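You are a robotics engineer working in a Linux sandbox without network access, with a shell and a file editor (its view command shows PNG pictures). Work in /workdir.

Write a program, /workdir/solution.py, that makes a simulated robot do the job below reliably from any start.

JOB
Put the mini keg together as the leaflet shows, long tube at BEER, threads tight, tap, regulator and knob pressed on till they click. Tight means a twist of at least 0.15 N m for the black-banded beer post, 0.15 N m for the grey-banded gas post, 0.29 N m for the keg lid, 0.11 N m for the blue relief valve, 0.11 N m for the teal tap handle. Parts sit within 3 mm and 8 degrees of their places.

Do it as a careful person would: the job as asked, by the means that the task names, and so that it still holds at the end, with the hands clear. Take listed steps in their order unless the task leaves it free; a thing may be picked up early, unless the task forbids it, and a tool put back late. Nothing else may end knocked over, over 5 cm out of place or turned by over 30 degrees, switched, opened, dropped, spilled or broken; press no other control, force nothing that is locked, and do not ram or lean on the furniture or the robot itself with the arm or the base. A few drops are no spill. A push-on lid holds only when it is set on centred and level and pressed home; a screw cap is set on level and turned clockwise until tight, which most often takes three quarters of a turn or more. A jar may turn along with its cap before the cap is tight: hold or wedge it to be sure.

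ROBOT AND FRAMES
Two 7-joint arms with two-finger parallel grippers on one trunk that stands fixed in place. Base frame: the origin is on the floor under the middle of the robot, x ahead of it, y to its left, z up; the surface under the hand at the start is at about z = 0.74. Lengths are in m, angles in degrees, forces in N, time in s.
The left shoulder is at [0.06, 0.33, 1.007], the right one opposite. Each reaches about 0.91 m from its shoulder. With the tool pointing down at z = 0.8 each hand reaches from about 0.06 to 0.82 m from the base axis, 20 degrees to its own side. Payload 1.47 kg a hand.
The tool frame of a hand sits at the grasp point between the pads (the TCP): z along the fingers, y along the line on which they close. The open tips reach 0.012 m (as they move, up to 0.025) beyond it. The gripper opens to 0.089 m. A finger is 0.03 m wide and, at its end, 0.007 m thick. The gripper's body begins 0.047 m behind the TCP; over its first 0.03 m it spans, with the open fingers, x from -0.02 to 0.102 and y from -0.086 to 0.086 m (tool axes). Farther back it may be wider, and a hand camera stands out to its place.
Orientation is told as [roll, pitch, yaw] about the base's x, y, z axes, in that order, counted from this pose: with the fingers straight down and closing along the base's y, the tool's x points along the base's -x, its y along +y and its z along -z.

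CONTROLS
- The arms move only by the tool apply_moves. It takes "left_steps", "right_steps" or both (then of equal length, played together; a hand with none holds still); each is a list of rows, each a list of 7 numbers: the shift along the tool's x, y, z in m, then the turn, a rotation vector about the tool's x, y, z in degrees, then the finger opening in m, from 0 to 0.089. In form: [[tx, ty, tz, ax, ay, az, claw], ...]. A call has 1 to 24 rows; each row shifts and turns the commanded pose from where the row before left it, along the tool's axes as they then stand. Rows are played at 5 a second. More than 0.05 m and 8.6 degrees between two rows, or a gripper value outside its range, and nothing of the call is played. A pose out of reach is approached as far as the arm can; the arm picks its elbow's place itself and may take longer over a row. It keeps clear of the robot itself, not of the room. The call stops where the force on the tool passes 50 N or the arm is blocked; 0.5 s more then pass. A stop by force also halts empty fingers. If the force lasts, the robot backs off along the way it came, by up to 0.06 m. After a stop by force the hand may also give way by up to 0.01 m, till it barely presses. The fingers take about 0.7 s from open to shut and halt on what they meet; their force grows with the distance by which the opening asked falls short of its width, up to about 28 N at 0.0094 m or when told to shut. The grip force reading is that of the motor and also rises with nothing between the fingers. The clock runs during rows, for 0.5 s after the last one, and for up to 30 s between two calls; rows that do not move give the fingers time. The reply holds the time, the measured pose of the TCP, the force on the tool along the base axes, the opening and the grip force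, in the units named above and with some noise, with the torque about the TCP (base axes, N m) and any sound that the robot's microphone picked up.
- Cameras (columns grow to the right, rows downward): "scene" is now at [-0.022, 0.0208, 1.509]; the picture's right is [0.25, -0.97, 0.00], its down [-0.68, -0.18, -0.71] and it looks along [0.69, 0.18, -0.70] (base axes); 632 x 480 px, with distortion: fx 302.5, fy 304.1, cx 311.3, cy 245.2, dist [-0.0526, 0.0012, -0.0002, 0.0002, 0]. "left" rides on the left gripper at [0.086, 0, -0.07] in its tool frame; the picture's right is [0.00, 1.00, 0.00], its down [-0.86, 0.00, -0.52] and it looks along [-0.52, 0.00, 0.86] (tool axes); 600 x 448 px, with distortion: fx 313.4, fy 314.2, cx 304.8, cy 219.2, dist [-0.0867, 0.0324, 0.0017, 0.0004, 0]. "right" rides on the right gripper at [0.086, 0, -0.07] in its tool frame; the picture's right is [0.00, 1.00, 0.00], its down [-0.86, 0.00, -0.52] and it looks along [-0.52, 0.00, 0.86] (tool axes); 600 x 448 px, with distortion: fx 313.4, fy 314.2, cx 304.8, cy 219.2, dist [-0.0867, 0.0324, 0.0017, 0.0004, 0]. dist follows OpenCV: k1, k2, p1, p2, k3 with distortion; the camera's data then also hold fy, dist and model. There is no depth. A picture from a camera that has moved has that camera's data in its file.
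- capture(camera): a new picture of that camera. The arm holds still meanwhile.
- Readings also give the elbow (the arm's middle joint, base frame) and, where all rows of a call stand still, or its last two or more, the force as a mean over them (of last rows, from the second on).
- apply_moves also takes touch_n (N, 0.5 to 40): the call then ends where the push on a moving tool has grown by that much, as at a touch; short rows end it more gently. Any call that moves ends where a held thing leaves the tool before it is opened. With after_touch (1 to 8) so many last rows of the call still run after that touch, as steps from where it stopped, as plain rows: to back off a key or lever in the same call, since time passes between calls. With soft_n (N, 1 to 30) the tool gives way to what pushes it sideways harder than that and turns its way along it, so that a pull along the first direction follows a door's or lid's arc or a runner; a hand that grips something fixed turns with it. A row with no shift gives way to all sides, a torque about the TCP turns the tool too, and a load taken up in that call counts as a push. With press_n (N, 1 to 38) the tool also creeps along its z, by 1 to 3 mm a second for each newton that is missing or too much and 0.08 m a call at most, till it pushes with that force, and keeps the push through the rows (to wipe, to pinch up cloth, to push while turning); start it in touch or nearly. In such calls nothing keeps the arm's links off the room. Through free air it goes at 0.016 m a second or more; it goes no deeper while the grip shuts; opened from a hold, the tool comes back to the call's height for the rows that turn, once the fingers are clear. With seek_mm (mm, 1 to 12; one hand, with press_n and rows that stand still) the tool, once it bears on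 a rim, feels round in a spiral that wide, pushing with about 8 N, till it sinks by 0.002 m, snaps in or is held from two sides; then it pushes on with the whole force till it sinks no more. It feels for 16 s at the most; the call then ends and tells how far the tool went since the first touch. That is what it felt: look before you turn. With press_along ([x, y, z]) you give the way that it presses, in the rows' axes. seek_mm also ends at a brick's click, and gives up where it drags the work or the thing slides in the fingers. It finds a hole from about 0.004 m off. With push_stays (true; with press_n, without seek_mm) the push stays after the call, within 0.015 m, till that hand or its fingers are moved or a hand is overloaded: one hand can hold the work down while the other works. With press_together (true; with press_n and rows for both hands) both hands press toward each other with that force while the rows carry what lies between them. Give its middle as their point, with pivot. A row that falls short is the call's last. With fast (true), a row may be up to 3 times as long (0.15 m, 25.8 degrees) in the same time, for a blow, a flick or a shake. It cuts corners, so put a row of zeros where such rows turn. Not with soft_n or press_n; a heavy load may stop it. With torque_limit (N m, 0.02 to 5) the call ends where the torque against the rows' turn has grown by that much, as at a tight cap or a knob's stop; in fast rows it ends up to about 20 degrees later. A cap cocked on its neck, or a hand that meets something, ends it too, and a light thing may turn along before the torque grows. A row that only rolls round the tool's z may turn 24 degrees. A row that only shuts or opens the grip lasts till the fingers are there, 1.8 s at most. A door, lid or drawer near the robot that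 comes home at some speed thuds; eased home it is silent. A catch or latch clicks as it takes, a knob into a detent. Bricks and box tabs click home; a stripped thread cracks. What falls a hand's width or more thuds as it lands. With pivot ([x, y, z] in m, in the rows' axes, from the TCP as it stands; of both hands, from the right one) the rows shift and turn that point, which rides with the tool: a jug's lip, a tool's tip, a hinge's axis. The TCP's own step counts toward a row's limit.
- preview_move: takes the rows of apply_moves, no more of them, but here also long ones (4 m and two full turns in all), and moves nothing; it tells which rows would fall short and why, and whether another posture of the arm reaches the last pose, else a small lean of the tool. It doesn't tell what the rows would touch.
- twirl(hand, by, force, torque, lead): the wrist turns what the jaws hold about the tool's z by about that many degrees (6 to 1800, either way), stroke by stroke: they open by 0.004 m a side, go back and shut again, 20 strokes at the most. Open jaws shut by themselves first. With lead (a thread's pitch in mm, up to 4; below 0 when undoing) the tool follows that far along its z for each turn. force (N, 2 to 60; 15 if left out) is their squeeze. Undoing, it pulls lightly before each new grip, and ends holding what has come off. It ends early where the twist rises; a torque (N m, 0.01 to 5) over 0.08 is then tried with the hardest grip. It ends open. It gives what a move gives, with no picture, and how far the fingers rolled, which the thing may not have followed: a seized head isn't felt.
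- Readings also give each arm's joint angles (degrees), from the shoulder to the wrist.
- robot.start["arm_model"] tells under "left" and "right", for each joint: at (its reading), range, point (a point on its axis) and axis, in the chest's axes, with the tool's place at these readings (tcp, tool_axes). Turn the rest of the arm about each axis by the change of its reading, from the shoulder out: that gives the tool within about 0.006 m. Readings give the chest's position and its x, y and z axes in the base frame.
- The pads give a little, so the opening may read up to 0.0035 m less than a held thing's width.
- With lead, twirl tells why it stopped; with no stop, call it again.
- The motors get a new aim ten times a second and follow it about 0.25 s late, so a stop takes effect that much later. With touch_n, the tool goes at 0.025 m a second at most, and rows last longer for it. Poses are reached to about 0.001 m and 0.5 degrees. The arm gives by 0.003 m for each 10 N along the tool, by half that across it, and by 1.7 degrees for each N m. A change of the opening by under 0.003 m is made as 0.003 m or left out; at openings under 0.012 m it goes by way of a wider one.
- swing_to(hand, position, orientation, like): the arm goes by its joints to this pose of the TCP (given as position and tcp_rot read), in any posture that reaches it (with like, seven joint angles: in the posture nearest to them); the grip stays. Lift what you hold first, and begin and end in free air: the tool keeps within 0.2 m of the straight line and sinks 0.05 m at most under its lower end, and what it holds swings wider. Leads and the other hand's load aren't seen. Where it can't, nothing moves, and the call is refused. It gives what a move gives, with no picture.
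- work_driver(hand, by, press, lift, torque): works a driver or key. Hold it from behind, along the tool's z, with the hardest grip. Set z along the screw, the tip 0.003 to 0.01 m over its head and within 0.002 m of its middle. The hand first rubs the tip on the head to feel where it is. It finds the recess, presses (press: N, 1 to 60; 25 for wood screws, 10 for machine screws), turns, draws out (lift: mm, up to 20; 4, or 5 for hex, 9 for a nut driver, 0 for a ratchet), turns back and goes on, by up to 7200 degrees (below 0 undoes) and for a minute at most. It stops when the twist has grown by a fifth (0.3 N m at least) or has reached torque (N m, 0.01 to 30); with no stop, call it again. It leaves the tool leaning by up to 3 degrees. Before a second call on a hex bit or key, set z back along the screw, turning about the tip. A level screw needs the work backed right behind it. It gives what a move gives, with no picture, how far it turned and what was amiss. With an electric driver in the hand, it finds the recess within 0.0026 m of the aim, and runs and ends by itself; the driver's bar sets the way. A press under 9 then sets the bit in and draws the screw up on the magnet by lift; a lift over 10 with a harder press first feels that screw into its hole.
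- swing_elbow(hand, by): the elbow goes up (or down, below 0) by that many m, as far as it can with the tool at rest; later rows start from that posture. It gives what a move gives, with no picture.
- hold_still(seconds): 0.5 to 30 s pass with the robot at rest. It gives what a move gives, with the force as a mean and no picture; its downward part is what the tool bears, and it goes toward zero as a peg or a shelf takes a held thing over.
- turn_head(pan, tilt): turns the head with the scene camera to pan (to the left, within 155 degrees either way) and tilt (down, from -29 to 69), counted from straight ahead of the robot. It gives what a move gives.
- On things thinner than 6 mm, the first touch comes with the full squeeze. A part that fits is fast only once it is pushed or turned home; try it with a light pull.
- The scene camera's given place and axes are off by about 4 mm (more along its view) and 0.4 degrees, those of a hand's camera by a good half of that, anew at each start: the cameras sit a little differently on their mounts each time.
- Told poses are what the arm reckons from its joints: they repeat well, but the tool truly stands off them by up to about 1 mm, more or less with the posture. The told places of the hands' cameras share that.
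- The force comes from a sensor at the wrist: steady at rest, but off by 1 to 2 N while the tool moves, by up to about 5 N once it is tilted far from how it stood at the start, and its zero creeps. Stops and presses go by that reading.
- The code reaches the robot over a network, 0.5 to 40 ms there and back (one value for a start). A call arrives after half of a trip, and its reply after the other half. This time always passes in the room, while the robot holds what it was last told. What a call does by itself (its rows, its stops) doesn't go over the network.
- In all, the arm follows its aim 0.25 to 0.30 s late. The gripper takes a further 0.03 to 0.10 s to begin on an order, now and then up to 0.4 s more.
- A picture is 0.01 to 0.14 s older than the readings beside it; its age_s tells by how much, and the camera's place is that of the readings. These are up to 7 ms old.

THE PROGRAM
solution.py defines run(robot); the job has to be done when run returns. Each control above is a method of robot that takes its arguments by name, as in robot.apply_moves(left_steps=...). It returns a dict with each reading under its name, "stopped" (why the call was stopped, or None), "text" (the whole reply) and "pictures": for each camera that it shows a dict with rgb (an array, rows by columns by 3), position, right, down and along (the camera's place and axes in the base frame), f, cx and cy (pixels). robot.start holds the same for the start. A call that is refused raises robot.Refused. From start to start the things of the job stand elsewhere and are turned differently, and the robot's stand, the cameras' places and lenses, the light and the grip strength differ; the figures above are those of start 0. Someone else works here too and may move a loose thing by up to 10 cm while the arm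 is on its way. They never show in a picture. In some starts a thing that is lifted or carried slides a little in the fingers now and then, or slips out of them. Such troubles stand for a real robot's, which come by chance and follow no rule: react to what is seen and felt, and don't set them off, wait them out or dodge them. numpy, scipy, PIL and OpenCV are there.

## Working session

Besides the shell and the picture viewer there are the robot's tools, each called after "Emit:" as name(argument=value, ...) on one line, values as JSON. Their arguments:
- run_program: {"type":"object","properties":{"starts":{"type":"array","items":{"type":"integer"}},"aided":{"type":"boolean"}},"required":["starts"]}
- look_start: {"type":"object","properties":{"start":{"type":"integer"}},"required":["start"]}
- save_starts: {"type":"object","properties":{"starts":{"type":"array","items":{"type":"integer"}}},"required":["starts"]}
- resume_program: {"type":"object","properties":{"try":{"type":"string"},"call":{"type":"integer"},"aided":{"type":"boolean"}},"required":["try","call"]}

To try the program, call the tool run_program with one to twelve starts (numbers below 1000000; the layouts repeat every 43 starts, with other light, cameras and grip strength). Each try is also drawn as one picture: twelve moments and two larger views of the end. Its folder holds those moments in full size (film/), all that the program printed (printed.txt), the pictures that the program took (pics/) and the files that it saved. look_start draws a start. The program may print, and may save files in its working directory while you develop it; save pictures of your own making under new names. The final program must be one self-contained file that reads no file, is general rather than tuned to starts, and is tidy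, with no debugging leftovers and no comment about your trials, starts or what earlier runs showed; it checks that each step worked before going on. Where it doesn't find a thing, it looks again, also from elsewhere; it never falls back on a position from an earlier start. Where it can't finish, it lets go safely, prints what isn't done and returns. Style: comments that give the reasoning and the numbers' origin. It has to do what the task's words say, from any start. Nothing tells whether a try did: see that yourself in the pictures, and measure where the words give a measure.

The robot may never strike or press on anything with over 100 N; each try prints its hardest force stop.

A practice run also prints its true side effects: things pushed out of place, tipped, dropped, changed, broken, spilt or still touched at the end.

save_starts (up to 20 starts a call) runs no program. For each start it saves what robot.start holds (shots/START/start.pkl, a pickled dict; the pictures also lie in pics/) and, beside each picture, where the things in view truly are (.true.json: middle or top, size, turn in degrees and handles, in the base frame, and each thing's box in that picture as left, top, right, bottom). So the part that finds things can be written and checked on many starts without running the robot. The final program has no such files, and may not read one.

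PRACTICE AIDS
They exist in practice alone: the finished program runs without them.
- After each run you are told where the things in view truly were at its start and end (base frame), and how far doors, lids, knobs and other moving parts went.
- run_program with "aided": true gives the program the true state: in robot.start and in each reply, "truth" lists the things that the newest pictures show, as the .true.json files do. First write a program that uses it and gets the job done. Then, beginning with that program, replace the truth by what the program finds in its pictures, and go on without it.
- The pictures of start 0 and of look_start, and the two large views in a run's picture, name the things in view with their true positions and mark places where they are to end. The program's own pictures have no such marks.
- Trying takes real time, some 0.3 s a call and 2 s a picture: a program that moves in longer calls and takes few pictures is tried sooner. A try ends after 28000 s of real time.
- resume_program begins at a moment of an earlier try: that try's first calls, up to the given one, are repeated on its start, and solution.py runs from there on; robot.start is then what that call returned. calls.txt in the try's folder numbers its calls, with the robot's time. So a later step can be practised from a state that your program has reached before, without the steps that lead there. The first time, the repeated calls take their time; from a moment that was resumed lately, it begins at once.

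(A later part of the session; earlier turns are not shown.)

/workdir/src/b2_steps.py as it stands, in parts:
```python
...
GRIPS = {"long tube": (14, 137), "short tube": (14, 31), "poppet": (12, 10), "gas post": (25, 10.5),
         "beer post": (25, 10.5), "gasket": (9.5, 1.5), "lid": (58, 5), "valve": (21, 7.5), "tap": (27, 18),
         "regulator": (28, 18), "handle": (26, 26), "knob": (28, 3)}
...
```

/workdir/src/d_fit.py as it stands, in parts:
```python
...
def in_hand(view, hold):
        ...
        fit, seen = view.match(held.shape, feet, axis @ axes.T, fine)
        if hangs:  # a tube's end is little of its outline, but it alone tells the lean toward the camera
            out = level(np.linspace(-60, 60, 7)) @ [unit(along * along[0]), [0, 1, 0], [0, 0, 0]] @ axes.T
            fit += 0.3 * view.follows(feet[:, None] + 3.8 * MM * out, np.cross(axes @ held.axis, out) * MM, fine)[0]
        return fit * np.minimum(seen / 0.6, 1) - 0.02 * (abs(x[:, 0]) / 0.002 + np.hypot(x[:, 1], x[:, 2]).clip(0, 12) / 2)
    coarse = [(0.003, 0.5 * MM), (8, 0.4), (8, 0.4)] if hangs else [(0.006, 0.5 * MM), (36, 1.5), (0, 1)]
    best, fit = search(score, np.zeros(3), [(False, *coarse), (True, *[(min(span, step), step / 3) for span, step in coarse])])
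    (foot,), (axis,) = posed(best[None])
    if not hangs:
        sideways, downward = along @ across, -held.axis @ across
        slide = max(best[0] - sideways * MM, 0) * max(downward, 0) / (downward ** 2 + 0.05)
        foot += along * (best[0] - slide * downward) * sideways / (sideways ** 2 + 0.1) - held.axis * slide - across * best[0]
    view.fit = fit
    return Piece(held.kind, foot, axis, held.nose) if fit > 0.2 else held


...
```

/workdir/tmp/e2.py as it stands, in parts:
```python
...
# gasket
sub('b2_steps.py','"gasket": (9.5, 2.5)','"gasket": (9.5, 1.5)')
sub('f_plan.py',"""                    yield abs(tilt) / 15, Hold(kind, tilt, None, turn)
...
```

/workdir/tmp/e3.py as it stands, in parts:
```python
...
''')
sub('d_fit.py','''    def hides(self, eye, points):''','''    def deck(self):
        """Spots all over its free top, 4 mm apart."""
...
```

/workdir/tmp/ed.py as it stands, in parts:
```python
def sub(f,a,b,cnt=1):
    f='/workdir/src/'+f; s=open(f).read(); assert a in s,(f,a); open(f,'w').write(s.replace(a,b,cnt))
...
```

```bash
cd /workdir; cat src/e_arm.py src/f_plan.py
```

```text
# ---------------------------------------------------------------------------------------------- the arms

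class Arm:
    """One arm with its camera."""

    def __init__(self, robot, side):
        self.robot, self.side, self.sign = robot, side, 1 if side == "left" else -1
        self.shoulder = np.array([0.06, 0.33 * self.sign, 1.007])
        self.home = np.array([0.34, 0.58 * self.sign, 1.1, 30.0 * self.sign, 0])  # out of the way
        self.reply = robot.start
        self.aim = self.position, self.axes  # the commanded pose, which the rows build on
        self.claw = min(self.gap, 0.089)
        self.mount, self.cast = np.zeros(6), np.zeros(2)  # how its camera sits and tints
        self.held = None  # the part in the fingers, in the tool frame
        self.parked = False
        self.clicked = False
        self.misses = np.zeros((0, 5))  # poses at which something went wrong

    def reading(self, name):
        return np.array(self.reply[f"{self.side}_{name}"], float)

    @property
    def gap(self):
        return float(self.reading("finger_gap"))

    @property
    def position(self):
        return self.reading("position")

    @property
    def axes(self):
        return Rotation.from_euler("xyz", self.reading("tcp_rot"), degrees=True).as_matrix() * [-1, 1, -1]

    @property
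    def pose(self):
        """The commanded pose. Its heading is not wrapped: it counts the turns of the last joint."""
        position, axes = self.aim
        rough = self.azimuth(position) + self.sign * self.reading("joint angles")[6]
        heading = rough + wrap(bearing(axes[:, 1]) + 90 - rough)
        return np.array([*position, heading, np.degrees(np.arctan2(axes[2, 0], -axes[2, 2]))])

    @property
    def load(self):
        """The held part in the base frame."""
        return self.held.moved(self.axes, self.position)

    def grips(self, width):
        """Whether the fingers stand at that width. The pads give, and a hexagon is 4 mm wider over its corners."""
        return abs(self.gap - width) < min(0.005, 0.3 * width)

    def missed(self, pose, why):
        """Notes a pose, so that others are preferred from now on, and gives the mishap."""
        self.misses = np.vstack([self.misses, pose])
        return Mishap(why)

    def azimuth(self, points):
        return bearing(points[..., :3] - self.shoulder)

    def stretch(self, poses):
        """How far shoulder and wrist are apart. The wrist lies 0.247 behind the TCP and 0.076 beside the tool's axis."""
        fingers = axes_of(poses)[..., 2]
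        span = poses[..., :3] - 0.247 * fingers - self.shoulder
        along = (span * fingers).sum(-1)
        return np.hypot(np.linalg.norm(span - along[..., None] * fingers, axis=-1) - 0.076, along)

    def wrist(self, poses):
        """The bend of the wrist and the turn of the last joint with the elbow up. Upper arm and forearm are
        0.298 and 0.351 long, and the forearm's axis dips by 12.7 degrees more than its line."""
        axes = axes_of(poses)
        fingers, forearm = axes[..., 2], poses[..., :3] - self.shoulder
        for _ in range(4):
            outward = unit(forearm - fingers * (forearm * fingers).sum(-1, keepdims=True))
            span = poses[..., :3] - 0.247 * fingers - 0.076 * outward - self.shoulder
            length = np.linalg.norm(span, axis=-1)
            corner = np.arccos(np.clip((length ** 2 + 0.351 ** 2 - 0.298 ** 2) / (2 * 0.351 * length), -1, 1))
            forearm = tool_axes(bearing(span), 90 - 12.7 + np.degrees(np.arcsin(span[..., 2] / length) - corner))[..., 2]
        bend = np.degrees(np.arccos(np.clip((forearm * fingers).sum(-1), -1, 1)))
        return bend, np.degrees(np.arctan2((forearm * axes[..., 1]).sum(-1), (forearm * axes[..., 0]).sum(-1)))

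    def supple(self, poses):
        """Whether the wrist gets to each pose with some room: the last joint has 175 degrees either way, and
        a wrist that comes out straight may bend on to the wrong side."""
        bend, turn = self.wrist(poses)
        return (bend > 14) & (abs(turn) < WRIST)

    def crossing(self, poses):
        """How far the wrist is over on the other side, or too close before the trunk; there the elbow folds over."""
        wrist = poses[..., :3] - 0.247 * axes_of(poses)[..., 2]
        across = -self.sign * wrist[..., 1]
        return np.maximum(across - 0.1, np.minimum(0.32 - wrist[..., 0], across + 0.25))

    def within_reach(self, poses):
        """Draws poses that lie too far out toward the shoulder."""
        poses = poses.copy()
        for _ in range(8):
            excess = np.maximum(self.stretch(poses) - REACH, 0)
            poses[..., :3] -= level(self.azimuth(poses)) * excess[..., None]
        return poses

    def points(self, poses, gap, extra=()):
        """The hand, further points of the tool frame, and the underside of the forearm at each pose."""
        axes = axes_of(poses)
        hand = poses[:, None, :3] + np.vstack([hand_points(round(gap, 3)), *extra]) @ axes.transpose(0, 2, 1)
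        fingers = axes[:, :, 2]
        back = self.shoulder - poses[:, :3] + 0.247 * fingers
        wrist = self.shoulder - back + 0.076 * unit(back - fingers * (back * fingers).sum(1, keepdims=True))
        # The forearm is 45 mm in radius; the elbow lies at least 60 mm over the middle of the line to the shoulder.
        spine = wrist[:, None] + (self.shoulder + 0.12 * UP - wrist)[:, None] * np.linspace(0, 0.5, 8)[:, None]
        across = unit(np.cross(back, UP))[:, None]
        return np.hstack([hand] + [spine + 0.045 * (across * np.sin(a) - UP * np.cos(a)) for a in (-1.4, -0.7, 0, 0.7, 1.4)])

    def call(self, control, aim=None, free=False, **arguments):
        """The aim is reckoned from the rows, since under load the arm stands off it; a stop puts it where the
        tool is. In free air the arm rests within 0.5 mm of it, and it is drawn a third of the way to the reading."""
        try:
            self.reply = getattr(self.robot, control)(**arguments)
        except self.robot.Refused as refusal:
            raise Mishap(f"{control} was refused: {refusal}")
        self.aim, stopped = (self.position, self.axes), self.reply["stopped"]
        self.clicked |= any(sound in self.reply["text"].partition("heard:")[2] for sound in ("snap", "click"))
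        if aim and not stopped:
            shift, turn = self.position - aim[0], Rotation.from_matrix(aim[1].T @ self.axes).as_rotvec()
            if not free:
                self.aim = aim
            elif np.linalg.norm(shift) < 0.002 and np.linalg.norm(turn) < 0.025:
                self.aim = aim[0] + shift / 3, aim[1] @ Rotation.from_rotvec(turn / 3).as_matrix()
        if self.held and "left the tool" in (stopped or ""):
            kind, self.held = self.held.kind, None
            raise Mishap(f"the {kind} slipped out")
        return stopped

    def play(self, poses, claws=None, **options):
        """Goes through the poses; returns why it was stopped, or None."""
        return self.send([(pose[:3], axes_of(pose)) for pose in poses], claws, **options)

    def send(self, frames, claws=None, **options):
        self.parked = False
        claws = np.broadcast_to(self.claw if claws is None else claws, len(frames)).clip(0, 0.089)
        for first in range(0, len(frames), 24):
            rows, (position, axes) = [], self.aim
            for (there, turned), self.claw in zip(frames[first:first + 24], claws[first:]):
                turn = Rotation.from_matrix(axes.T @ turned).as_rotvec(degrees=True)
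                rows.append(np.round([*axes.T @ (there - position), *turn, self.claw], 6).tolist())
                position, axes = there, turned
            stopped = self.call("apply_moves", (position, axes), **{f"{self.side}_steps": rows}, **options)
            if stopped:
                return stopped
        return None

    def stay(self, rows=2, claw=None, **options):
        """Rows that stand still: to work the fingers, to press, or to read a mean force."""
        return self.send([self.aim] * rows, claw, **options)

    def line(self, goal, stride=0.03, turn=7.0, settle=0, **options):
        """Moves straight to the pose."""
        return self.play(between(self.pose, goal, stride, turn) + [goal] * settle, **options)

    def lower(self, depth, force, stride=0.002):
        """Goes straight down until it touches something with that force; tells whether it did."""
        return self.line(shifted(self.pose, -depth * UP), stride, touch_n=force) is not None

    def press(self, force, **options):
        """Presses straight down and lets up again."""
        self.stay(1 if options else 8, press_n=force, press_along=(self.axes.T @ -UP).tolist(), **options)
        # The arm gives by 0.3 mm a newton along the tool and by half that across it, so the aim lies beyond the reading.
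        load = self.axes.T @ self.reading("contact_force")
        self.aim = self.position - self.axes @ (load * [0.15, 0.15, 0.3]) * MM, self.axes
        self.send([(self.position, self.axes)] * 2)
        if self.reading("contact_force")[2] > 6:
            self.line(shifted(self.pose, self.reading("contact_force")[2] * 0.3 * MM * UP), settle=1)

    def pull(self):
        """Tells by a light pull whether the part in the fingers is fast; if it is not, it ends lifted by 10 mm."""
        down, height = self.pose, self.position[2]
        fast = self.line(shifted(down, 0.01 * UP), 1.25 * MM, touch_n=5) is not None and self.position[2] < height + 0.004
        if fast:
            self.line(np.append(at_height(down, min(height, self.position[2])), down[3:]))
        return fast

    def twist(self, point):
        """The torque on the hand about the upright through that point, against a clockwise turn."""
        return (self.reading("wrist_torque") + np.cross(self.position - point, self.reading("contact_force")))[2]

    def raise_elbow(self):
        """The elbow wanders as the arm works, which uses up the wrist's range; this takes it back up."""
        if abs(self.reading("joint angles")[2]) > 40:
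            self.call("swing_elbow", hand=self.side, by=0.3)

    def untwist(self):
        """Where the arm has slipped into another posture, it goes up and swings back to the plain one, off to its side."""
        joints = self.reading("joint angles")
        if joints[5] < 0 or abs(joints[2]) > 100:
            self.line(self.within_reach(shifted(self.pose, (1.17 - self.position[2]) * UP)), free=True)
            rotation = Rotation.from_matrix(axes_of(self.home) * [-1, 1, -1]).as_euler("xyz", degrees=True)
            self.call("swing_to", hand=self.side, position=[*self.home[:2], 1.17], orientation=rotation.tolist(),
                      like=[-42, -10, 0, 90, 0, 100, 0])

    def look(self):
        """A picture from the hand, with the fingers left out of all matching."""
        self.reply = {**self.reply, **self.robot.capture(camera=self.side)}
        view = View(self.reply["pictures"][self.side], self.mount, (self.position, self.axes), self.cast)
        for box in finger_boxes(self.gap):
            view.hide(self.position + corners(box + np.array([[-MM], [MM]])) @ self.axes.T)
        return view

    def viewpoint(self, target, heading, tilt, height):
        """A pose with the camera at that height over the target, which then shows above the finger tips."""
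        axes = tool_axes(heading, tilt)
        sight = axes @ unit(np.array([-0.34, 0, 1]))
        return self.within_reach(np.array([*target + sight * height / sight[2] - axes @ CAMERA, heading, tilt], float))


def between(start, goal, stride, turn):
    """Poses in even steps from just after the start to the goal."""
    change = goal - start
    count = int(np.ceil(max(np.linalg.norm(change[:3]) / stride, np.hypot(*change[3:]) / turn, 1)))
    return [start + change * share for share in np.arange(1, count + 1) / count]


def through(corners, stride, turn):
    """Poses along the corners, with a pause at each, so that it is not cut."""
    path = []
    for here, there in zip(corners, corners[1:]):
        if abs(there - here).max() > 0.002:
            path += between(here, there, stride, turn) + [there]
    return np.array(path + corners[-1:])


# ---------------------------------------------------------------------------------------------- planning

# How far from where it stood the keg may be slid. At 5 cm it would be out of place, and tightening can add 7 mm.
LEEWAYS = (0.026, 0.038)
Move = namedtuple("Move", "cost arm hold piece pick goal place")


class Room:
    """What stands on the table, and the choice of grips and poses among it."""

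    def __init__(self, arms):
        self.arms = arms
        self.keg, self.leaflet = Keg(), Leaflet()
        self.loose = []  # the parts that are not on the keg yet
        self.fixtures = []
        self.stand = []
        self.keg_home = None

    def fence(self):
        """Keeps the hands away from what belongs to the bench: the flat valve rest to the
        right of the keg, and the neighbouring kits and their cards, half a metre to each side."""
        self.keg_home = self.keg.site(MIDDLE, TABLE)
        x, y = self.keg_home[:2]
        self.fixtures = [[x - 0.03, y - 0.27, x - 0.03, y - 0.27, 0.025, TABLE + 0.01]]
        for side, card in ((-1, 0.53), (1, 0.61)):
            self.fixtures += [[x - 0.3, y + side * 0.68, x + 0.4, y + side * 0.68, 0.1, 0.95],
                              [x + 0.27, y + side * card, x + 0.27, y + side * 0.9, 0.1, 1.0]]

    def table(self):
        """Spots all over the free table, 4 mm apart. Its front edge is 0.24 before the keg."""
        spots = self.keg_home + mesh(np.arange(-0.232, 0.3, 0.004), around(0.52, 0.004), [0])
        return spots[(clearance(spots[:, None] + 0.02 * UP, [*self.keg.columns(), *self.fixtures]) > 0.003)
                     & (self.leaflet.clearance(spots[:, None]) > 0)]

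    def likely(self, piece):
        """A weight for a sighting: less for a fallen part, and less toward the neighbouring kits and under the leaflet."""
        x, y, _ = piece.middle - self.keg_home
        fallen = 0.6 if piece.kind == "long tube" else 0.9  # any straight edge looks somewhat like that tube
        return (1 if abs(piece.lean) < 5 else fallen) * (1 if x < 0.255 and abs(y) < 0.445 else 0.4)

    def note_stand(self):
        """The stand shows by what is in it: the long tube at one end, a poppet at the other."""
        feet = np.array([piece.foot for piece in self.loose if TABLE + 0.005 < piece.foot[2] and piece.upright])
        if len(feet) > 1 and not self.stand:
            spans = apart(feet[:, None], feet)
            a, b = feet[list(np.unravel_index(spans.argmax(), spans.shape))]
            if 0.08 < spans.max() < 0.16:
                reach = unit(at_height(b - a, 0)) * (0.152 - spans.max())
                self.stand = [[*(a - reach)[:2], *(b + reach)[:2], 0.034, STAND]]

    def clearance(self, points, without=None, keg=True):
        """For each set of points, the least distance to anything on the table but that part."""
        parts = [column for piece in self.loose if piece is not without for column in piece.columns()]
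        columns = parts + (list(self.keg.columns()) if keg else []) + self.fixtures + self.stand
        return np.minimum(clearance(points, columns), self.leaflet.clearance(points))

    def costs(self, arm, poses, hold, rise, without=None):
        """How awkward each pose is for working on the held part there; infinite where it can't be done."""
        stretch = np.maximum(arm.stretch(poses), arm.stretch(shifted(poses, rise * UP)))
        missed = (abs(wrap(poses[:, None] - arm.misses)) < [0.03, 0.03, 0.12, 25, 8]).all(2).sum(1)
        able = np.flatnonzero(arm.supple(poses) & (stretch <= REACH) & (arm.crossing(poses) < 0.09)
                              & (TILTS[0] < poses[:, 4]) & (poses[:, 4] < TILTS[1]))
        costs = np.full(len(poses), np.inf)
        if len(able):
            sight = CAMERA + (hold.piece.middle - CAMERA) * np.linspace(0, 0.6, 6)[:, None]
            points = arm.points(poses[able], hold.opening, [sight])
            room = np.where(points[..., 2].min(1) > TABLE, self.clearance(points, without), 0)
            bend, turn = arm.wrist(poses[able])
            costs[able] = (np.where(room > 0.5 * MM, 3 * (1 - room.clip(0, 0.02) / 0.02) ** 2, np.inf)
                           + (turn / 170) ** 4 + (30 - bend).clip(0) / 10 + 15 * (stretch[able] - 0.6).clip(0)
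                           + 15 * (0.33 - stretch[able]).clip(0) + 15 * arm.crossing(poses[able]).clip(0) + 6 * missed[able])
        return costs

    def best_pose(self, arm, hold, goal, rise, without=None, prefer=None):
        """The cost of the hand's best pose for the held part being where the goal is, and that pose."""
        poses = hold.choices(goal)
        costs = self.costs(arm, poses, hold, rise, without)
        if prefer == "room to turn":  # a screw's first stroke follows at once, clockwise
            free = np.isfinite(costs) & (wrap(poses[:, 3] - arm.azimuth(poses)) > 15 - WRIST)
            run = np.cumprod([np.roll(free, shift) for shift in range(24)], axis=0).sum(0)
            costs = costs + 2 * (1 - run / 24) ** 2
        elif prefer is not None:
            costs = costs + abs(wrap(poses[:, 3] - prefer)) / 300
        return costs.min(), poses[costs.argmin()]

    def handling(self, piece, grip, shift=None):
        """The cost, arm, hold and pose to work on something with a nearly upright hand. One that is
        to be shifted is taken with the fingers closing along the shift: so they keep it from tipping."""
        options = []
        for arm in self.arms:
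            for hold in (Hold(piece.kind, tilt, grip) for tilt in (0, 5, 10, 20)):
                poses = hold.choices(piece) if shift is None else hold.poses(piece.foot, bearing(shift) + np.array([-90, 90]))
                costs = self.costs(arm, poses, hold, hold.rise)
                if shift is not None:
                    costs[arm.stretch(shifted(poses, shift + hold.rise * UP)) > REACH] = np.inf
                options.append((costs.min() + hold.tilt / 4 + 0.5 * arm.parked, arm, hold, poses[costs.argmin()]))
        return min(options, key=lambda option: option[0])

    def holds(self, piece):
        """The ways to take the part, the plainest first, each with its cost."""
        kind, nosed = piece.kind, piece.nose is not None
        if piece.lying:  # standing it up takes a quarter turn of the hand, so it starts from far to one side
            for tilt in (0, -30, 60, -35, 65, 30, -25, 55):
                for way in (1, -1):
                    # From the side of its foot, the pads' low corner has to reach on to a slender part's wide end.
                    grip = np.add(LYING[kind][1:], [0, 19 * (way * tilt > 0 and kind in TOPPLERS)])
                    yield 1 + abs(tilt) / 60, Hold(kind, tilt, tuple(grip), way * 90 if nosed else None, way * piece.lean)
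        elif not piece.upright:
            for tilt in (60, -30):
                yield 2, Hold(kind, tilt, (GRIPS[kind][0], 2), lean=180)
        else:
            for tilt in (0, 5, -5, 10, -10, 15, 20, -20, 25, 30, -30, 35, 40, 45, 50, 55):
                for turn in (0, 180) if nosed else (None,) if kind != "gasket" or abs(tilt) <= 10 else ():
                    yield abs(tilt) / (2 if kind == "gasket" else 15), Hold(kind, tilt, None, turn)  # a tilted pad misses its low wall
            # With the spout or gauge in the way of the fingers, the pin on top can be taken from any side.
            for tilt in (0, 10, -10, 20, 30, 40, 50) if nosed else ():
                for turn in np.arange(0, 360, 15.0):
                    yield 3 + abs(tilt) / 15, Hold(kind, tilt, PINS[kind], turn)

    def goal(self, step, hold):
        """The part as it rests on its place; one that falls into it, as far down as the fingers can go with it."""
        height = step.rest if step.fixing else max(step.rest, step.entry + 1.5 * MM - hold.lowest)
        nose = level(self.keg.place[2] + 180) if step.kind in NOSES else None
        return Piece(step.kind, self.keg.site(step.site, height), UP, nose)

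    def grips(self, piece):
        """The holds and arms that get at the part where it is, each with the least that a move with it costs."""
        for cost, hold in self.holds(piece):
            for arm in self.arms:
                picking, _ = self.best_pose(arm, hold, piece, hold.rise, piece)
                if np.isfinite(picking):
                    yield cost + picking + 0.3 * arm.parked, arm, hold

    def move(self, piece, grips, target):
        """The best of these grips to take the part to a target, which is its step or a stop on the table; None if none does."""
        best = None
        for cost, arm, hold in grips:
            if best and cost >= best.cost:
                continue
            goal, rise, prefer = target, 0.04, None
            if isinstance(target, Step):
                goal, prefer = self.goal(target, hold), "room to turn" if target.fixing == "screw" else None
                rise = max(target.entry + 0.015 - goal.foot[2], hold.clear)
            placing, place = self.best_pose(arm, hold, goal, rise, piece, prefer)
            if cost + placing < (best.cost if best else np.inf):
                best = Move(cost + placing, arm, hold, piece, None, goal, place)
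        return best and best._replace(pick=self.best_pose(best.arm, best.hold, piece, best.hold.rise, piece, best.place[3])[1])

    def free_spots(self, piece):
        """Places on the table's near half, roomiest first, where a part can be put down."""
        spots = self.keg_home + mesh(np.arange(-0.17, 0.03, 0.02), around(0.3, 0.02), [0])
        room = self.clearance(spots[:, None] + 0.015 * UP, piece) - 0.1 * abs(spots[:, 1])
        room[apart(spots, piece.foot) < 0.05 * piece.upright] = -1
        found = []
        while len(found) < 5 and room.max() > piece.shape.radius:
            found.append(spots[room.argmax()])
            room[apart(spots, found[-1]) < 0.08] = -1
        return found

    def stops(self, piece, upright):
        """The part as it could be put down on its way: upright, or lying so that an arm gets at it from the side of its top."""
        for spot in self.free_spots(piece):
            if upright:
                for heading in np.arange(0, 360, 45.0) if piece.kind in NOSES else [0]:
                    yield Piece.at(piece.kind, np.append(spot, heading), 0)
            else:
                lean = piece.lean if piece.lying else LYING[piece.kind][0]
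                for arm in self.arms:
                    for aside in (-70, 70):
                        yield Piece.at(piece.kind, np.append(spot, arm.azimuth(spot) + aside + 180 * (lean < 0)), lean)

    def plan(self, piece, step):
        """The next move for a part: onto the keg, or else to a stop from where that is easier. None if there is none."""
        grips = sorted(self.grips(piece), key=lambda grip: grip[0])
        best = self.move(piece, grips, step) if piece.upright or piece.kind in TOPPLERS else None
        if best and best.cost < 9:
            return best
        for upright in (True,) if piece.upright else (False,) if piece.kind in TOPPLERS else (True, False):
            firsts = filter(None, (self.move(piece, grips, stop) for stop in self.stops(piece, upright)))
            for first in sorted(firsts, key=lambda move: move.cost)[:12]:
                stop = first.goal
                second = self.move(stop, self.grips(stop), step if upright or piece.kind in TOPPLERS else Piece.at(stop.kind, stop.place, 0))
                total = first.cost + 3 + (second.cost if second else 20)
                if total < (best.cost if best else np.inf) and (second or not piece.upright):
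                    best = first._replace(cost=total)
                    if second and second.cost < 5:
                        break
            if best:
                return best
        return None

    def room_for(self, piece):
        """The slide of the keg, within its leeway and over free table, after which a hand gets at the
        part best; with the arm, hold and pose that take the keg by its neck or lid. None if none helps."""
        start, best, least = self.keg.place, None, np.inf
        neck, width = Piece("lid", self.keg.site(MIDDLE, DECK)), 2 * (NECK if self.keg.tops[MIDDLE][0] is NECK else SHAPES["lid"]).radius
        outline = self.keg.site(MIDDLE, TABLE + 0.005) + 0.102 * level(np.arange(0, 360, 5.0))
        gap = min(self.clearance(outline[None], keg=False)[0], 0.004)
        for leeway, way in mesh(LEEWAYS, np.arange(0, 360, 30.0)):
            shift = at_height(self.keg_home + leeway * level(way) - start, 0)
            if np.linalg.norm(shift) > 0.008 and self.clearance(outline + shift * np.linspace(0.2, 1, 5)[:, None, None], keg=False).min() >= gap:
                cost, *handling = self.handling(neck, (width / MM, 8), shift)
                self.keg.place = start + shift
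                cost = cost / 4 + 150 * leeway + min((grip[0] for grip in self.grips(piece)), default=np.inf)
                self.keg.place = start
                if cost < least:
                    best, least = (shift, *handling), cost
        return best

    def clearing(self, piece):
        """The move that takes a neighbour out of a part's way, or None."""
        loose = self.loose
        for other in sorted(loose, key=lambda other: apart(other.middle, piece.middle))[1:4]:
            self.loose = [one for one in loose if one is not other]
            helps, self.loose = any(self.grips(piece)), loose
            if helps and other.place[2] < TABLE + 0.005:
                grips = list(self.grips(other))
                moves = [move for move in (self.move(other, grips, stop) for stop in self.stops(other, other.upright)) if move]
                if moves:
                    return min(moves, key=lambda move: move.cost)
        return None

    def swing(self, arm, hold, foot, through=None):
        """The widest range of headings, highest first, over which the hand can turn the part on its axis."""
        headings = arm.azimuth(foot) + around(160, 10)
        free = np.isfinite(self.costs(arm, hold.poses(foot, headings), hold, hold.clear))
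        edges = np.flatnonzero(np.diff([0, *free, 0])).reshape(-1, 2)
        ranges = [(headings[end - 1], headings[first]) for first, end in edges]
        if through is not None:
            ranges = [(high, low) for high, low in ranges if low - 10 <= through <= high + 10] or [(through, through)]
        return max(ranges, key=lambda pair: pair[0] - pair[1], default=(0, 0))

    def turner(self, kind, foot, arm=None, hold=None):
        """The arm and the hold that turn a part on the keg in the fewest strokes, the present ones if they are nearly as good."""
        def cost(pair):
            high, low = self.swing(*pair, foot)
            return 360 / max(high - low - 40, 1) + abs(pair[1].tilt) / 4 + 0.6 * (pair[1] is not hold) + 0.6 * (pair[0] is not arm)
        fresh = [(other, Hold(kind, tilt)) for other in self.arms for tilt in (0, 5, 10, 15, 20)]
        return min(fresh + ([(arm, hold)] if hold else []), key=cost)
```

```bash
cd /workdir; cat src/z_dev.py; cat tmp/x1.py; cat tmp/dev.py tmp/ed.py
```

```text
# ============================== development only ==============================
import re, pickle, time, traceback, builtins, os
np.set_printoptions(precision=4, suppress=True, linewidth=200)
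NAMES={'long dip tube':'long tube','short dip tube':'short tube','poppet':'poppet','grey-banded gas post':'gas post','black-banded beer post':'beer post','lid gasket':'gasket','keg lid':'lid','blue relief valve':'valve','black beer tap':'tap','grey gas regulator':'regulator','teal tap handle':'handle','yellow pressure knob':'knob'}
class DEV: job=None; n=0; calls=0; t=0; tag=''; truth=None; T={}; log=None; cheat=False; surveys=0; most=8
def note(*a):
    if DEV.log is None: DEV.log=open('log.txt','w')
    builtins.print(*a,file=DEV.log,flush=True)
def print(*a): note('!!',*a); builtins.print('t%.0f'%DEV.t,*a)
def truefoot(t):
    n=NAMES[t['name']]; c=np.array(t['centre']); off={'tap':0.016,'regulator':0.0045}.get(n,0)
    return at_height(c-off*level(np.array(t['yaw']-90.)),t['foot_top_z'][0])
class Spy:
    def __init__(s,r): s.r=r; s.start=r.start; s.Refused=r.Refused; s.last=r.start
    def __getattr__(s,name):
        def f(**k):
            out=getattr(s.r,name)(**k); DEV.calls+=1
            if name=='capture':
                c=k['camera']; p=dict(out['pictures'][c]); DEV.n+=1; DEV.truth=out.get('truth'); j=DEV.job
                a=[a for a in j.arms if a.side==c]
                fr=[f.name for f in traceback.extract_stack()[:-1] if f.name not in('look','f','wrapped')][-1]
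                p.update(cam=c,tag=fr+' '+(j.steps[0].kind if j.steps else ''),truth=DEV.truth,call=DEV.calls,read={kk:v for kk,v in {**s.last,**out}.items() if kk not in('pictures','truth')},
                         keg=j.keg.place.copy(),todo=len(j.steps),leaflet=j.room.leaflet.place.copy(),mount=a[0].mount.copy() if a else None,cast=a[0].cast.copy() if a else None,
                         held=a and a[0].held and (a[0].held.kind,a[0].held.foot.copy(),a[0].held.axis.copy(),a[0].held.nose),lowest=j.move and j.move.hold.lowest,
                         loose=[(q.kind,q.foot.copy(),q.axis.copy(),q.nose) for q in j.room.loose],stand=j.room.stand)
                pickle.dump(p,open('p%03d.pkl'%DEV.n,'wb')); note('#%d   pic %03d %s'%(DEV.calls,DEV.n,p['tag']))
                return out
            s.last=out; DEV.t=out['t']; h=k.get('hand') or ('left' if 'left_steps' in k else 'right')
            extra=[l for l in out['text'].split('\n') if not l.startswith(('left','right','chest','head','t:','truth','stopped'))]
            R=Rotation.from_euler('xyz',out[h+'_tcp_rot'],degrees=True).as_matrix()*[-1,1,-1]
            fr=[f.name for f in traceback.extract_stack()[:-1] if f.name not in('call','send','play','line','stay','f','wrapped')][-1]
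            note('#%d t%.1f %s %s n%d'%(DEV.calls,out['t'],h[0],fr if name=='apply_moves' else name,len(k.get(h+'_steps',[]))),','.join('%s=%s'%(kk[:6],np.round(np.array(v,float),2)) for kk,v in k.items() if 'steps' not in kk and kk not in('hand','press_along') and v is not False),
                 '%.4f %.4f %.4f'%tuple(out[h+'_position']),'h%.1f t%.1f'%(wrap(bearing(R[:,1])+90),np.degrees(np.arctan2(R[2,0],-R[2,2]))),'F%.1f,%.1f,%.1f'%tuple(out[h+'_contact_force']),'T%.2f,%.2f,%.2f'%tuple(out[h+'_wrist_torque']) if fr in('tighten','press','stroke') else '','g%.1f/%.0f'%(out[h+'_finger_gap']*1000,out[h+'_gripper_force']),
                 'q3=%.0f q7=%.0f'%(out[h+'_joint angles'][2],out[h+'_joint angles'][6]),re.sub(r' \(\w+ hand\)|stopped in |the force on the tool changed by as much as was asked|; the commanded.*','',out['stopped'] or '')[:110],*[e[:200] for e in extra])
            return out
        return f
def true_pieces(truth):
    return [(Piece(NAMES[t['name']],truefoot(t),UP,level(t['yaw']-90.) if NAMES[t['name']] in NOSES else None),t) for t in truth or [] if t['name'] in NAMES]
def boxmid(q): return q.middle+(0 if q.nose is None else q.nose*{'tap':0.016,'regulator':0.0045}[q.kind])
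def wrap_method(cls,name,after=None,before=None):
    old=getattr(cls,name)
    def wrapped(self,*a,**k):
        if before: before(self,*a)
        r=old(self,*a,**k)
        if after:
            o=after(self,r,*a)
            if o is not None: r=o
        return r
    setattr(cls,name,wrapped)
_look=Arm.look
def look(self):
    v=_look(self); v.truth=DEV.truth; return v
Arm.look=look
def after_stock(job,r,views):
    T={}
    for v in views:
        for p,t in true_pieces(v.truth): T[(p.kind,tuple(t['centre']))]=(p,t)
    want=[s.kind for s in job.steps]; good=[]
    for p,t in T.values():
        if p.kind not in want or (min(apart(p.foot,job.keg.site(s,0)) for s in(BEER,MIDDLE,GAS))<0.01 and t['tilt']<30 and p.foot[2]>0.76): continue
        if t['tilt']>8:
            m=[q for q in job.room.loose if q.kind==p.kind and (not q.upright or t['tilt']<30) and np.linalg.norm(boxmid(q)-t['centre'])<0.007]
            print('LYING',p.kind,t['centre'],t['tilt'],'found' if m else 'MISSED'); good+=m[:1]; continue
        m=[q for q in job.room.loose if q.kind==p.kind and q.upright and np.linalg.norm(q.middle-p.middle)<0.006 and (p.nose is None or p.nose@q.nose>0.96)]
        if not m and DEV.cheat!=2: print('MISSED',p.kind,(p.foot-job.keg.site(0,0)).round(3))
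        good.append(m[0] if m else p)
    if T and DEV.cheat: job.room.loose=good; job.room.stand=[] if DEV.surveys==0 else job.room.stand; job.room.note_stand()
    note('stock',[(q.kind,q.foot.round(3).tolist(),round(q.lean)) for q in job.room.loose],'keg',job.keg.place,'leaflet',job.room.leaflet.place)
_stock=Job.take_stock
def take_stock(job,views):
    if DEV.cheat!=2: _stock(job,views)
    else: job.room.loose=[]
    after_stock(job,None,views)
Job.take_stock=take_stock
def before_survey(job):
    DEV.surveys+=1
    if DEV.surveys>DEV.most: raise RuntimeError('dev stop')
wrap_method(Job,'survey',None,before_survey)
wrap_method(Job,'catch_thread',lambda j,r,*a: note('      CAUGHT',r))
def after_tight(j,r,arm,hold,step,foot,*a): note('      TIGHT',r,step.kind,'%.3f'%arm.twist(foot),'turned %.0f'%DEV.turned)
wrap_method(Job,'tighten',after_tight)
def before_stroke(j,arm,*a): DEV.h0=arm.pose[3]
def after_stroke(j,r,arm,*a): DEV.turned+=DEV.h0-arm.pose[3]
wrap_method(Job,'stroke',after_stroke,before_stroke)
_do=Job.do
def do(job,step):
    DEV.turned=0; DEV.pressed=False
    if DEV.cheat and step.site in getattr(DEV,'skip',[]) and step.kind in ('tap','regulator','handle','knob','valve'): return print('SKIP',step.kind)
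    try: _do(job,step)
    except Skip:
        print('SKIP',step.kind)
        if step.kind in('gas post','beer post','lid','tap','regulator'): DEV.skip=getattr(DEV,'skip',[])+[step.site]
Job.do=do
class Skip(Exception): pass
def before_fetch(job,step):
    if DEV.cheat and not any(p.kind==step.kind for p in job.room.loose): raise Skip
wrap_method(Job,'fetch',None,before_fetch)
_confirm=Job.confirm
def confirm(job,view,piece):
    r=_confirm(job,view,piece)
    if r: return r
    c=[(p,t) for p,t in true_pieces(view.truth) if p.kind==piece.kind]
    near=[p for p,t in c if t['tilt']<5 and apart(p.foot,piece.foot)<0.008]
    if near: print('CONFIRM FAILED',piece.kind)
    if DEV.cheat and near: return near[0]
Job.confirm=confirm
def after_confirm(job,r,view,piece):
    c=[(p,t) for p,t in true_pieces(view.truth) if p.kind==piece.kind]
    if c and r:
        p,t=min(c,key=lambda c:apart(c[0].foot,piece.foot))
        if not piece.upright: return note('      confirm lying',((boxmid(r)-t['centre'])*1000).round(1),'heading %.0f lean %.0f'%(r.heading,r.lean),t['yaw'],t['tilt'])
        note('      confirm err',((r.foot-p.foot)*1000).round(1),'nose',None if p.nose is None else wrap(bearing(r.nose)-bearing(p.nose)).round(),'moved',(apart(p.foot,piece.foot)*1000).round())
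        if apart(r.foot,p.foot)>0.003 or (p.nose is not None and p.nose@r.nose<0.99):
            print('BAD CONFIRM',p.kind)
            if DEV.cheat and t['tilt']<5: return p
wrap_method(Job,'confirm',after_confirm)
def after_plan(room,m,piece,step):
    if not m: return print('no plan',piece.kind,(piece.foot-room.keg.site(0,0)).round(3))
    note('== plan',piece.kind,m.arm.side,'cost %.1f tilt %.0f width %.0f'%(m.cost,m.hold.tilt,m.hold.width*1000),'pick',m.pick,'place',m.place)
wrap_method(Room,'plan',after_plan)
def after_set(job,r,arm,hold,step,*a): note('      SET',r,'aim err',(tool_axes(arm.pose[3],0.).T@(DEV.target-arm.load.foot)*1000).round(1)[:2],'foot z %.4f'%arm.load.foot[2])
wrap_method(Job,'set_on',after_set)
def before_sight(job,arm,hold,step): DEV.f0=hold.piece.foot.copy(); DEV.k0=job.keg.place.copy()
def after_sight(job,r,arm,hold,step):
    DEV.target=job.keg.site(step.site,DECK) if r is None else r; e=''
    for p,t in true_pieces(DEV.truth):
        if p.kind==step.kind and np.linalg.norm(np.array(t['centre'])-arm.load.middle)<0.04:
            e='true-believed %s tilt %s'%((tool_axes(arm.pose[3],0.).T@(p.middle-arm.load.middle)*[1000,1000,-1000]).round(1),t['tilt'])
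    note('      sight: in hand moved',((hold.piece.foot-DEV.f0)*1000).round(1),'lean %.1f %.1f'%(hold.tilt-arm.pose[4],np.degrees(hold.piece.axis[1])),'keg moved',((job.keg.place-DEV.k0)*1000).round(1)[:2],'site',None if r is None else ((r-job.keg.site(step.site,r[2]))*1000).round(1)[:2],e)
wrap_method(Job,'sight',after_sight,before_sight)
def after_view(job,r,*a):
    k=[t for t in DEV.truth or [] if t['name']=='mini keg']
    note('      keg',job.keg.place,*(['err',((job.keg.place-k[0]['centre'])*1000).round(1)[:2],'yaw',k[0]['yaw']] if k else []))
wrap_method(Job,'view_keg',after_view)
def after_check(job,r,step):
    e=None
    for p,t in true_pieces(DEV.truth):
        if p.kind==step.kind and apart(p.foot,job.keg.site(step.site,0))<0.03 and p.foot[2]>0.76:
            e=(p.foot-job.keg.site(step.site,step.home))*1000
            note('      TRUE',e.round(1),'tilt',t['tilt'],'yaw',t['yaw'])
            if abs(e[2])>1.6 or t['tilt']>3: (note if step.kind=='gasket' and not DEV.pressed else print)('NOT HOME',step.kind,e.round(1),t['tilt'])
    note('      CHECK',step.kind,r and ((r.foot-job.keg.site(step.site,step.home))*1000).round(1),np.round(getattr(job.keg,'seen',0),2))
    if e is not None and not r: print('NOT SEEN',step.kind)
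wrap_method(Job,'inspect',after_check)
def after_finish(j,r,step,piece): DEV.pressed=True; note('      FINISH',step.kind,r)
wrap_method(Job,'finish',after_finish)
_init=Job.__init__
def init(self,robot): _init(self,robot); DEV.job=self
Job.__init__=init
_run=run
def run(robot):
    t0=time.time(); DEV.cheat=CHEAT
    try: _run(Spy(robot))
    except Exception: note(traceback.format_exc()); builtins.print(traceback.format_exc()[-400:] if 'dev stop' not in traceback.format_exc() else 'dev stop')
    builtins.print('real %.0f cpu %.0f'%(time.time()-t0,time.process_time()))

def gtruth(job,tag,heading=None):
    t=[t for t in DEV.truth or [] if t['name']=='lid gasket']; k=[t for t in DEV.truth or [] if t['name']=='mini keg']
    if k: DEV.kc=np.array(k[0]['centre'])
    if not t: return print(tag,'unseen')
    d=(np.array(t[0]['centre'])-at_height(DEV.kc,0.903))*1000
    if heading is not None: d[:2]=(tool_axes(heading,0.).T@d)[:2]
    print(tag,d.round(1),'tilt',t[0]['tilt']); return t[0]['tilt']
def oblique(job,arm):
    target=job.keg.site(MIDDLE,DECK+0.01)
    job.travel(arm,arm.viewpoint(target,arm.azimuth(target),50.,0.16)); return arm.look()
def wipe(job,step,gasket,force):
    out=-unit(at_height(gasket.axis,0))
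    cost,arm,hold,pose=job.room.handling(Piece('poppet',job.keg.site(MIDDLE,step.entry+0.002)+0.024*out),(0,0),0.008*out)
    print('wipe',arm.side,'cost %.1f'%cost,pose[3:],'out %.0f'%bearing(out))
    job.travel(arm,shifted(pose,0.03*UP))
    arm.lower(0.034,3); z0=arm.position[2]
    arm.line(shifted(arm.pose,0.0078*out),0.001,settle=4,press_n=force,press_along=(arm.axes.T@-UP).tolist()); z1=arm.position[2]
    arm.press(10)
    print('  tips at',np.round((np.array([z0,z1,arm.position[2]])-pose[2]+0.018)*1000,1),'r %.1f'%((arm.position-pose[:3])@out*1000+17))
    job.rise(arm,0.03)
def exp(job):
    job.first_look(); step=STEPS[6]; job.steps=[step]
    k=[t for t in DEV.truth or [] if t['name']=='mini keg']
    for f in sorted(os.listdir('.')):
        if f.endswith('.pkl'):
            for t in pickle.load(open(f,'rb'))['truth']:
                if t['name']=='mini keg': DEV.kc=np.array(t['centre'])
    move=job.fetch(step); arm,hold=move.arm,move.hold
    job.seat(arm,hold,step,move.place[3])
    h=arm.pose[3]; A=tool_axes(h,0.).T
    arm.look(); gtruth(job,'touch',h)
    print('  believed',(A@(arm.load.foot-DEV.kc)*1000).round(1)[:2],'target',(A@(DEV.target-DEV.kc)*1000).round(1)[:2],'labels',(A@(job.keg.site(0,0)-DEV.kc)*1000).round(1)[:2],'z %.4f'%arm.load.foot[2],'h %.0f'%h,'in hand',(hold.piece.foot*1000).round(1))
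    job.release(arm,hold)
    for force in (5,8,12):
        oblique(job,arm)
        piece=job.inspect(step); tilt=gtruth(job,'on')
        if not piece or not tilt: break
        wipe(job,step,piece,force)
    else:
        oblique(job,arm); gtruth(job,'on')
Job.run=exp
import pickle,glob,sys,re,time
for _f in sorted(glob.glob('/workdir/src/[a-y]*_*.py')): exec(open(_f).read())
np.set_printoptions(precision=4,suppress=True,linewidth=200)
NAMES={'long dip tube':'long tube','short dip tube':'short tube','poppet':'poppet','grey-banded gas post':'gas post','black-banded beer post':'beer post','lid gasket':'gasket','keg lid':'lid','blue relief valve':'valve','black beer tap':'tap','grey gas regulator':'regulator','teal tap handle':'handle','yellow pressure knob':'knob'}
def load(run,pat=''):
    out=[]
    for f in sorted(glob.glob(glob.glob('/workdir/runs/%s'%run)[0]+'/p[0-9]*.pkl')):
        p=pickle.load(open(f,'rb')); p['no']=f[-7:-4]
        if re.search(pat,p['no']+' '+p['tag']): out.append(p)
    return out
def truefoot(t):
    n=NAMES[t['name']]; c=np.array(t['centre']); off={'tap':0.016,'regulator':0.0045}.get(n,0)
    return at_height(c-off*level(np.array(t['yaw']-90.)),t['foot_top_z'][0])
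def crop(v,shape,foot,axis=UP,size=260,half=None,draw=True,label=''):
    axis=np.array(axis,float); mid=foot+axis*shape.height/2; c=v.project(mid); d=np.linalg.norm(mid-v.position)
    half=half or 1.25*np.hypot(shape.radius,shape.height/2)/d*v.focal[0]+4; k=size/2/half
    M=np.array([[k,0,size/2-k*c[0]],[0,k,size/2-k*c[1]]]); im=cv2.warpAffine(v.rgb,M,(size,size),flags=cv2.INTER_CUBIC)
    im=(255*np.clip(im/max(np.percentile(im,98),60),0,1)**0.8).astype(np.uint8)
    if draw:
      for idx,fr,(P,T,*_) in v.frames(shape,foot[None],axis[None],True):
        for q in v.project(foot+P@fr[0]): cv2.circle(im,tuple(int(x) for x in np.round(16*(k*(q-c)+size/2))),8,(255,0,255),-1,cv2.LINE_AA,4)
    cv2.putText(im,label,(2,12),0,0.4,(255,255,0)); return im
def sheet(ims,cols,name='a'):
    ims=list(ims)
    while len(ims)%cols: ims.append(ims[0]*0)
    cv2.imwrite('/workdir/tmp/%s.png'%name,np.vstack([np.hstack(ims[i:i+cols]) for i in range(0,len(ims),cols)])[...,::-1])
def local(v,shape,foot,r=0.008,axis=UP):
    for rad,st,fine in ((r,0.0007,False),(0.0012,0.0003,True),(0.0003,0.0001,True)):
        F=foot+square_grid(rad,st); s,_=v.match(shape,F,axis,fine); foot=F[s.argmax()]
    return foot,s.max()
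def kegtruth(ps):
    for p in ps:
        for t in p['truth'] or []:
            if t['name']=='mini keg': return np.array([*t['centre'][:2],0.9])
def calib(ps,k,shapes=None,verbose=False):
    vs=[View(p) for p in ps]; S=shapes or (PORT,NECK,PORT); mount=np.zeros(6); kp=np.array([k[0],k[1],0.])
    pts=lambda kp:[np.array([kp[0],kp[1],0.9])+s*0.068*level(np.array(90+kp[2])) for s in (-1,0,1)]
    for it in range(2):
        obs=[]
        for v in vs:
            v.remount(mount)
            for i,(sh,f) in enumerate(zip(S,pts(kp))):
                g,s=local(v,sh,f,0.009 if it==0 else 0.002); px=v.project(g+UP*sh.height)
                if s>0.25 and 10<px[0]<590 and 10<px[1]<(270 if abs(px[0]-300)<60 else 330): obs.append((v,i,px,s))
        def res(x):
            r=[]
            for v,i,px,s in obs:
                v.remount(x[:6]); r+=list((v.project(pts(x[6:])[i]+UP*S[i].height)-px)/0.5)
            return np.r_[r,x[:3]/0.003,x[3:6]/0.005]
        o=least_squares(res,np.r_[mount,kp],x_scale=[.001]*8+[.1],loss='soft_l1'); mount,kp=o.x[:6],o.x[6:]
    r=res(o.x)[:-6]*0.5
    if verbose: print('mount',mount*1000,'keg',(kp[:2]-k[:2])*1000,'%.2f'%kp[2],'n',len(obs),'rms %.2f'%r.std(),'s',np.round([o_[3] for o_ in obs],2))
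    return mount,kp,vs
def frame_of(rpy): return Rotation.from_euler('xyz', rpy, degrees=True).as_matrix() @ np.diag([-1.,1,-1])
def handview(p,m):
    r=p['read']; h=p['cam']; R=frame_of(r[h+'_tcp_rot']); v=View(p,m,(np.array(r[h+"_position"]),R))
    for b in finger_boxes(r[h+'_finger_gap']): v.hide(corners(b+np.array([[-1],[1]])*0.001)@R.T+r[h+'_position'])
    return v
def alltruth(ps):
    T={}
    for p in ps:
        for t in p['truth']:
            if t['name'] in NAMES: T[(t['name'],tuple(t['centre']))]=t
    return list(T.values())
def keg_at(p):
    k=Keg(); k.place=p['keg'].copy()
    for st in STEPS[:len(STEPS)-p['todo']]:
        if st.kind!='gasket': k.tops[st.site]=(FLANGE,DECK) if 'tube' in st.kind else (SHAPES[st.kind],st.home)
    return k
def overlay(v,items,c,half,size=400,label='',gamma=0.7):
    k=size/2/half; M=np.array([[k,0,size/2-k*c[0]],[0,k,size/2-k*c[1]]]); im=cv2.warpAffine(v.rgb,M,(size,size),flags=cv2.INTER_CUBIC)
    im=(255*np.clip(im/max(np.percentile(im,98),60),0,1)**gamma).astype(np.uint8)
    for shape,foot,axis,*col in items:
      for idx,fr,(P,T,*_) in v.frames(shape,foot[None],np.array(axis)[None],True):
        for q in v.project(foot+P@fr[0]): cv2.circle(im,tuple(int(x) for x in np.round(16*(k*(q-c)+size/2))),8,col[0] if col else (255,0,255),-1,cv2.LINE_AA,4)
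    cv2.putText(im,label,(2,12),0,0.45,(255,255,0)); return im

def recal(run,ps=None):
    """mounts as the present code would find them"""
    import os
    f='/workdir/tmp/mount_%s.pkl'%run
    if os.path.exists(f): return pickle.load(open(f,'rb'))
    ps=ps or load(run); out={}
    for side in('right','left'):
        mine=[p for p in ps if p['cam']==side][:7]; vs=[handview(p,np.zeros(6)) for p in mine]; k=Keg(); k.place=mine[3]['keg'].copy()
        out[side]=k.calibrate(vs[:3],finger_tip(vs[3:])); out[side+'keg']=k.place
    pickle.dump(out,open(f,'wb')); return out

def cal(run,ps=None):
    """mount and cast per side, keg place"""
    import os
    f='/workdir/tmp/cal_%s.pkl'%run
    if os.path.exists(f): return pickle.load(open(f,'rb'))
    ps=ps or load(run); out={}
    for side in('right','left'):
        mine=[p for p in ps if p['cam']==side][:7]; vs=[handview(p,np.zeros(6)) for p in mine]; k=Keg(); k.place=mine[3]['keg'].copy()
        m=k.calibrate(vs[:3],finger_tip(vs[3:])); out[side]=(m,k.cast(vs[:3])); out['keg']=k.place
    pickle.dump(out,open(f,'wb')); return out
def hv(p,C):
    v=handview(p,C[p['cam']][0]); v.cast=C[p['cam']][1]; v.truth=p['truth']; return v
def runs(pat):
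    import os
    return [os.path.basename(r) for r in sorted(glob.glob('/workdir/runs/'+pat)) if os.path.exists(r+'/p015.pkl')]
def sub(f,a,b,cnt=1):
    f='/workdir/src/'+f; s=open(f).read(); assert a in s,(f,a); open(f,'w').write(s.replace(a,b,cnt))
def cut(f,a,b,new):
    """replace from the start of a up to the start of b"""
    f='/workdir/src/'+f; s=open(f).read(); i=s.index(a); j=s.index(b,i+1) if b else len(s); open(f,'w').write(s[:i]+new+s[j:])
```

```bash
cd /workdir; cp -r src src_v31; python3 - <<'E'
exec(open('tmp/ed.py').read())
sub('b2_steps.py','"gasket": (9.5, 1.5)','"gasket": (9.5, 2.7)')
sub('d_fit.py','''    if not hangs:
        sideways''','''    if held.shape.ring:  # its wall is drawn to the pads' middle from any side
        foot = foot - across * best[0]
    elif not hangs:
        sideways''')
sub('z_dev.py','surveys=0; most=8','surveys=0; most=8; pressed=False; turned=0')
E
sh tmp/build.sh dev 2 tmp/x1.py
```

```text
2178 solution.py
```

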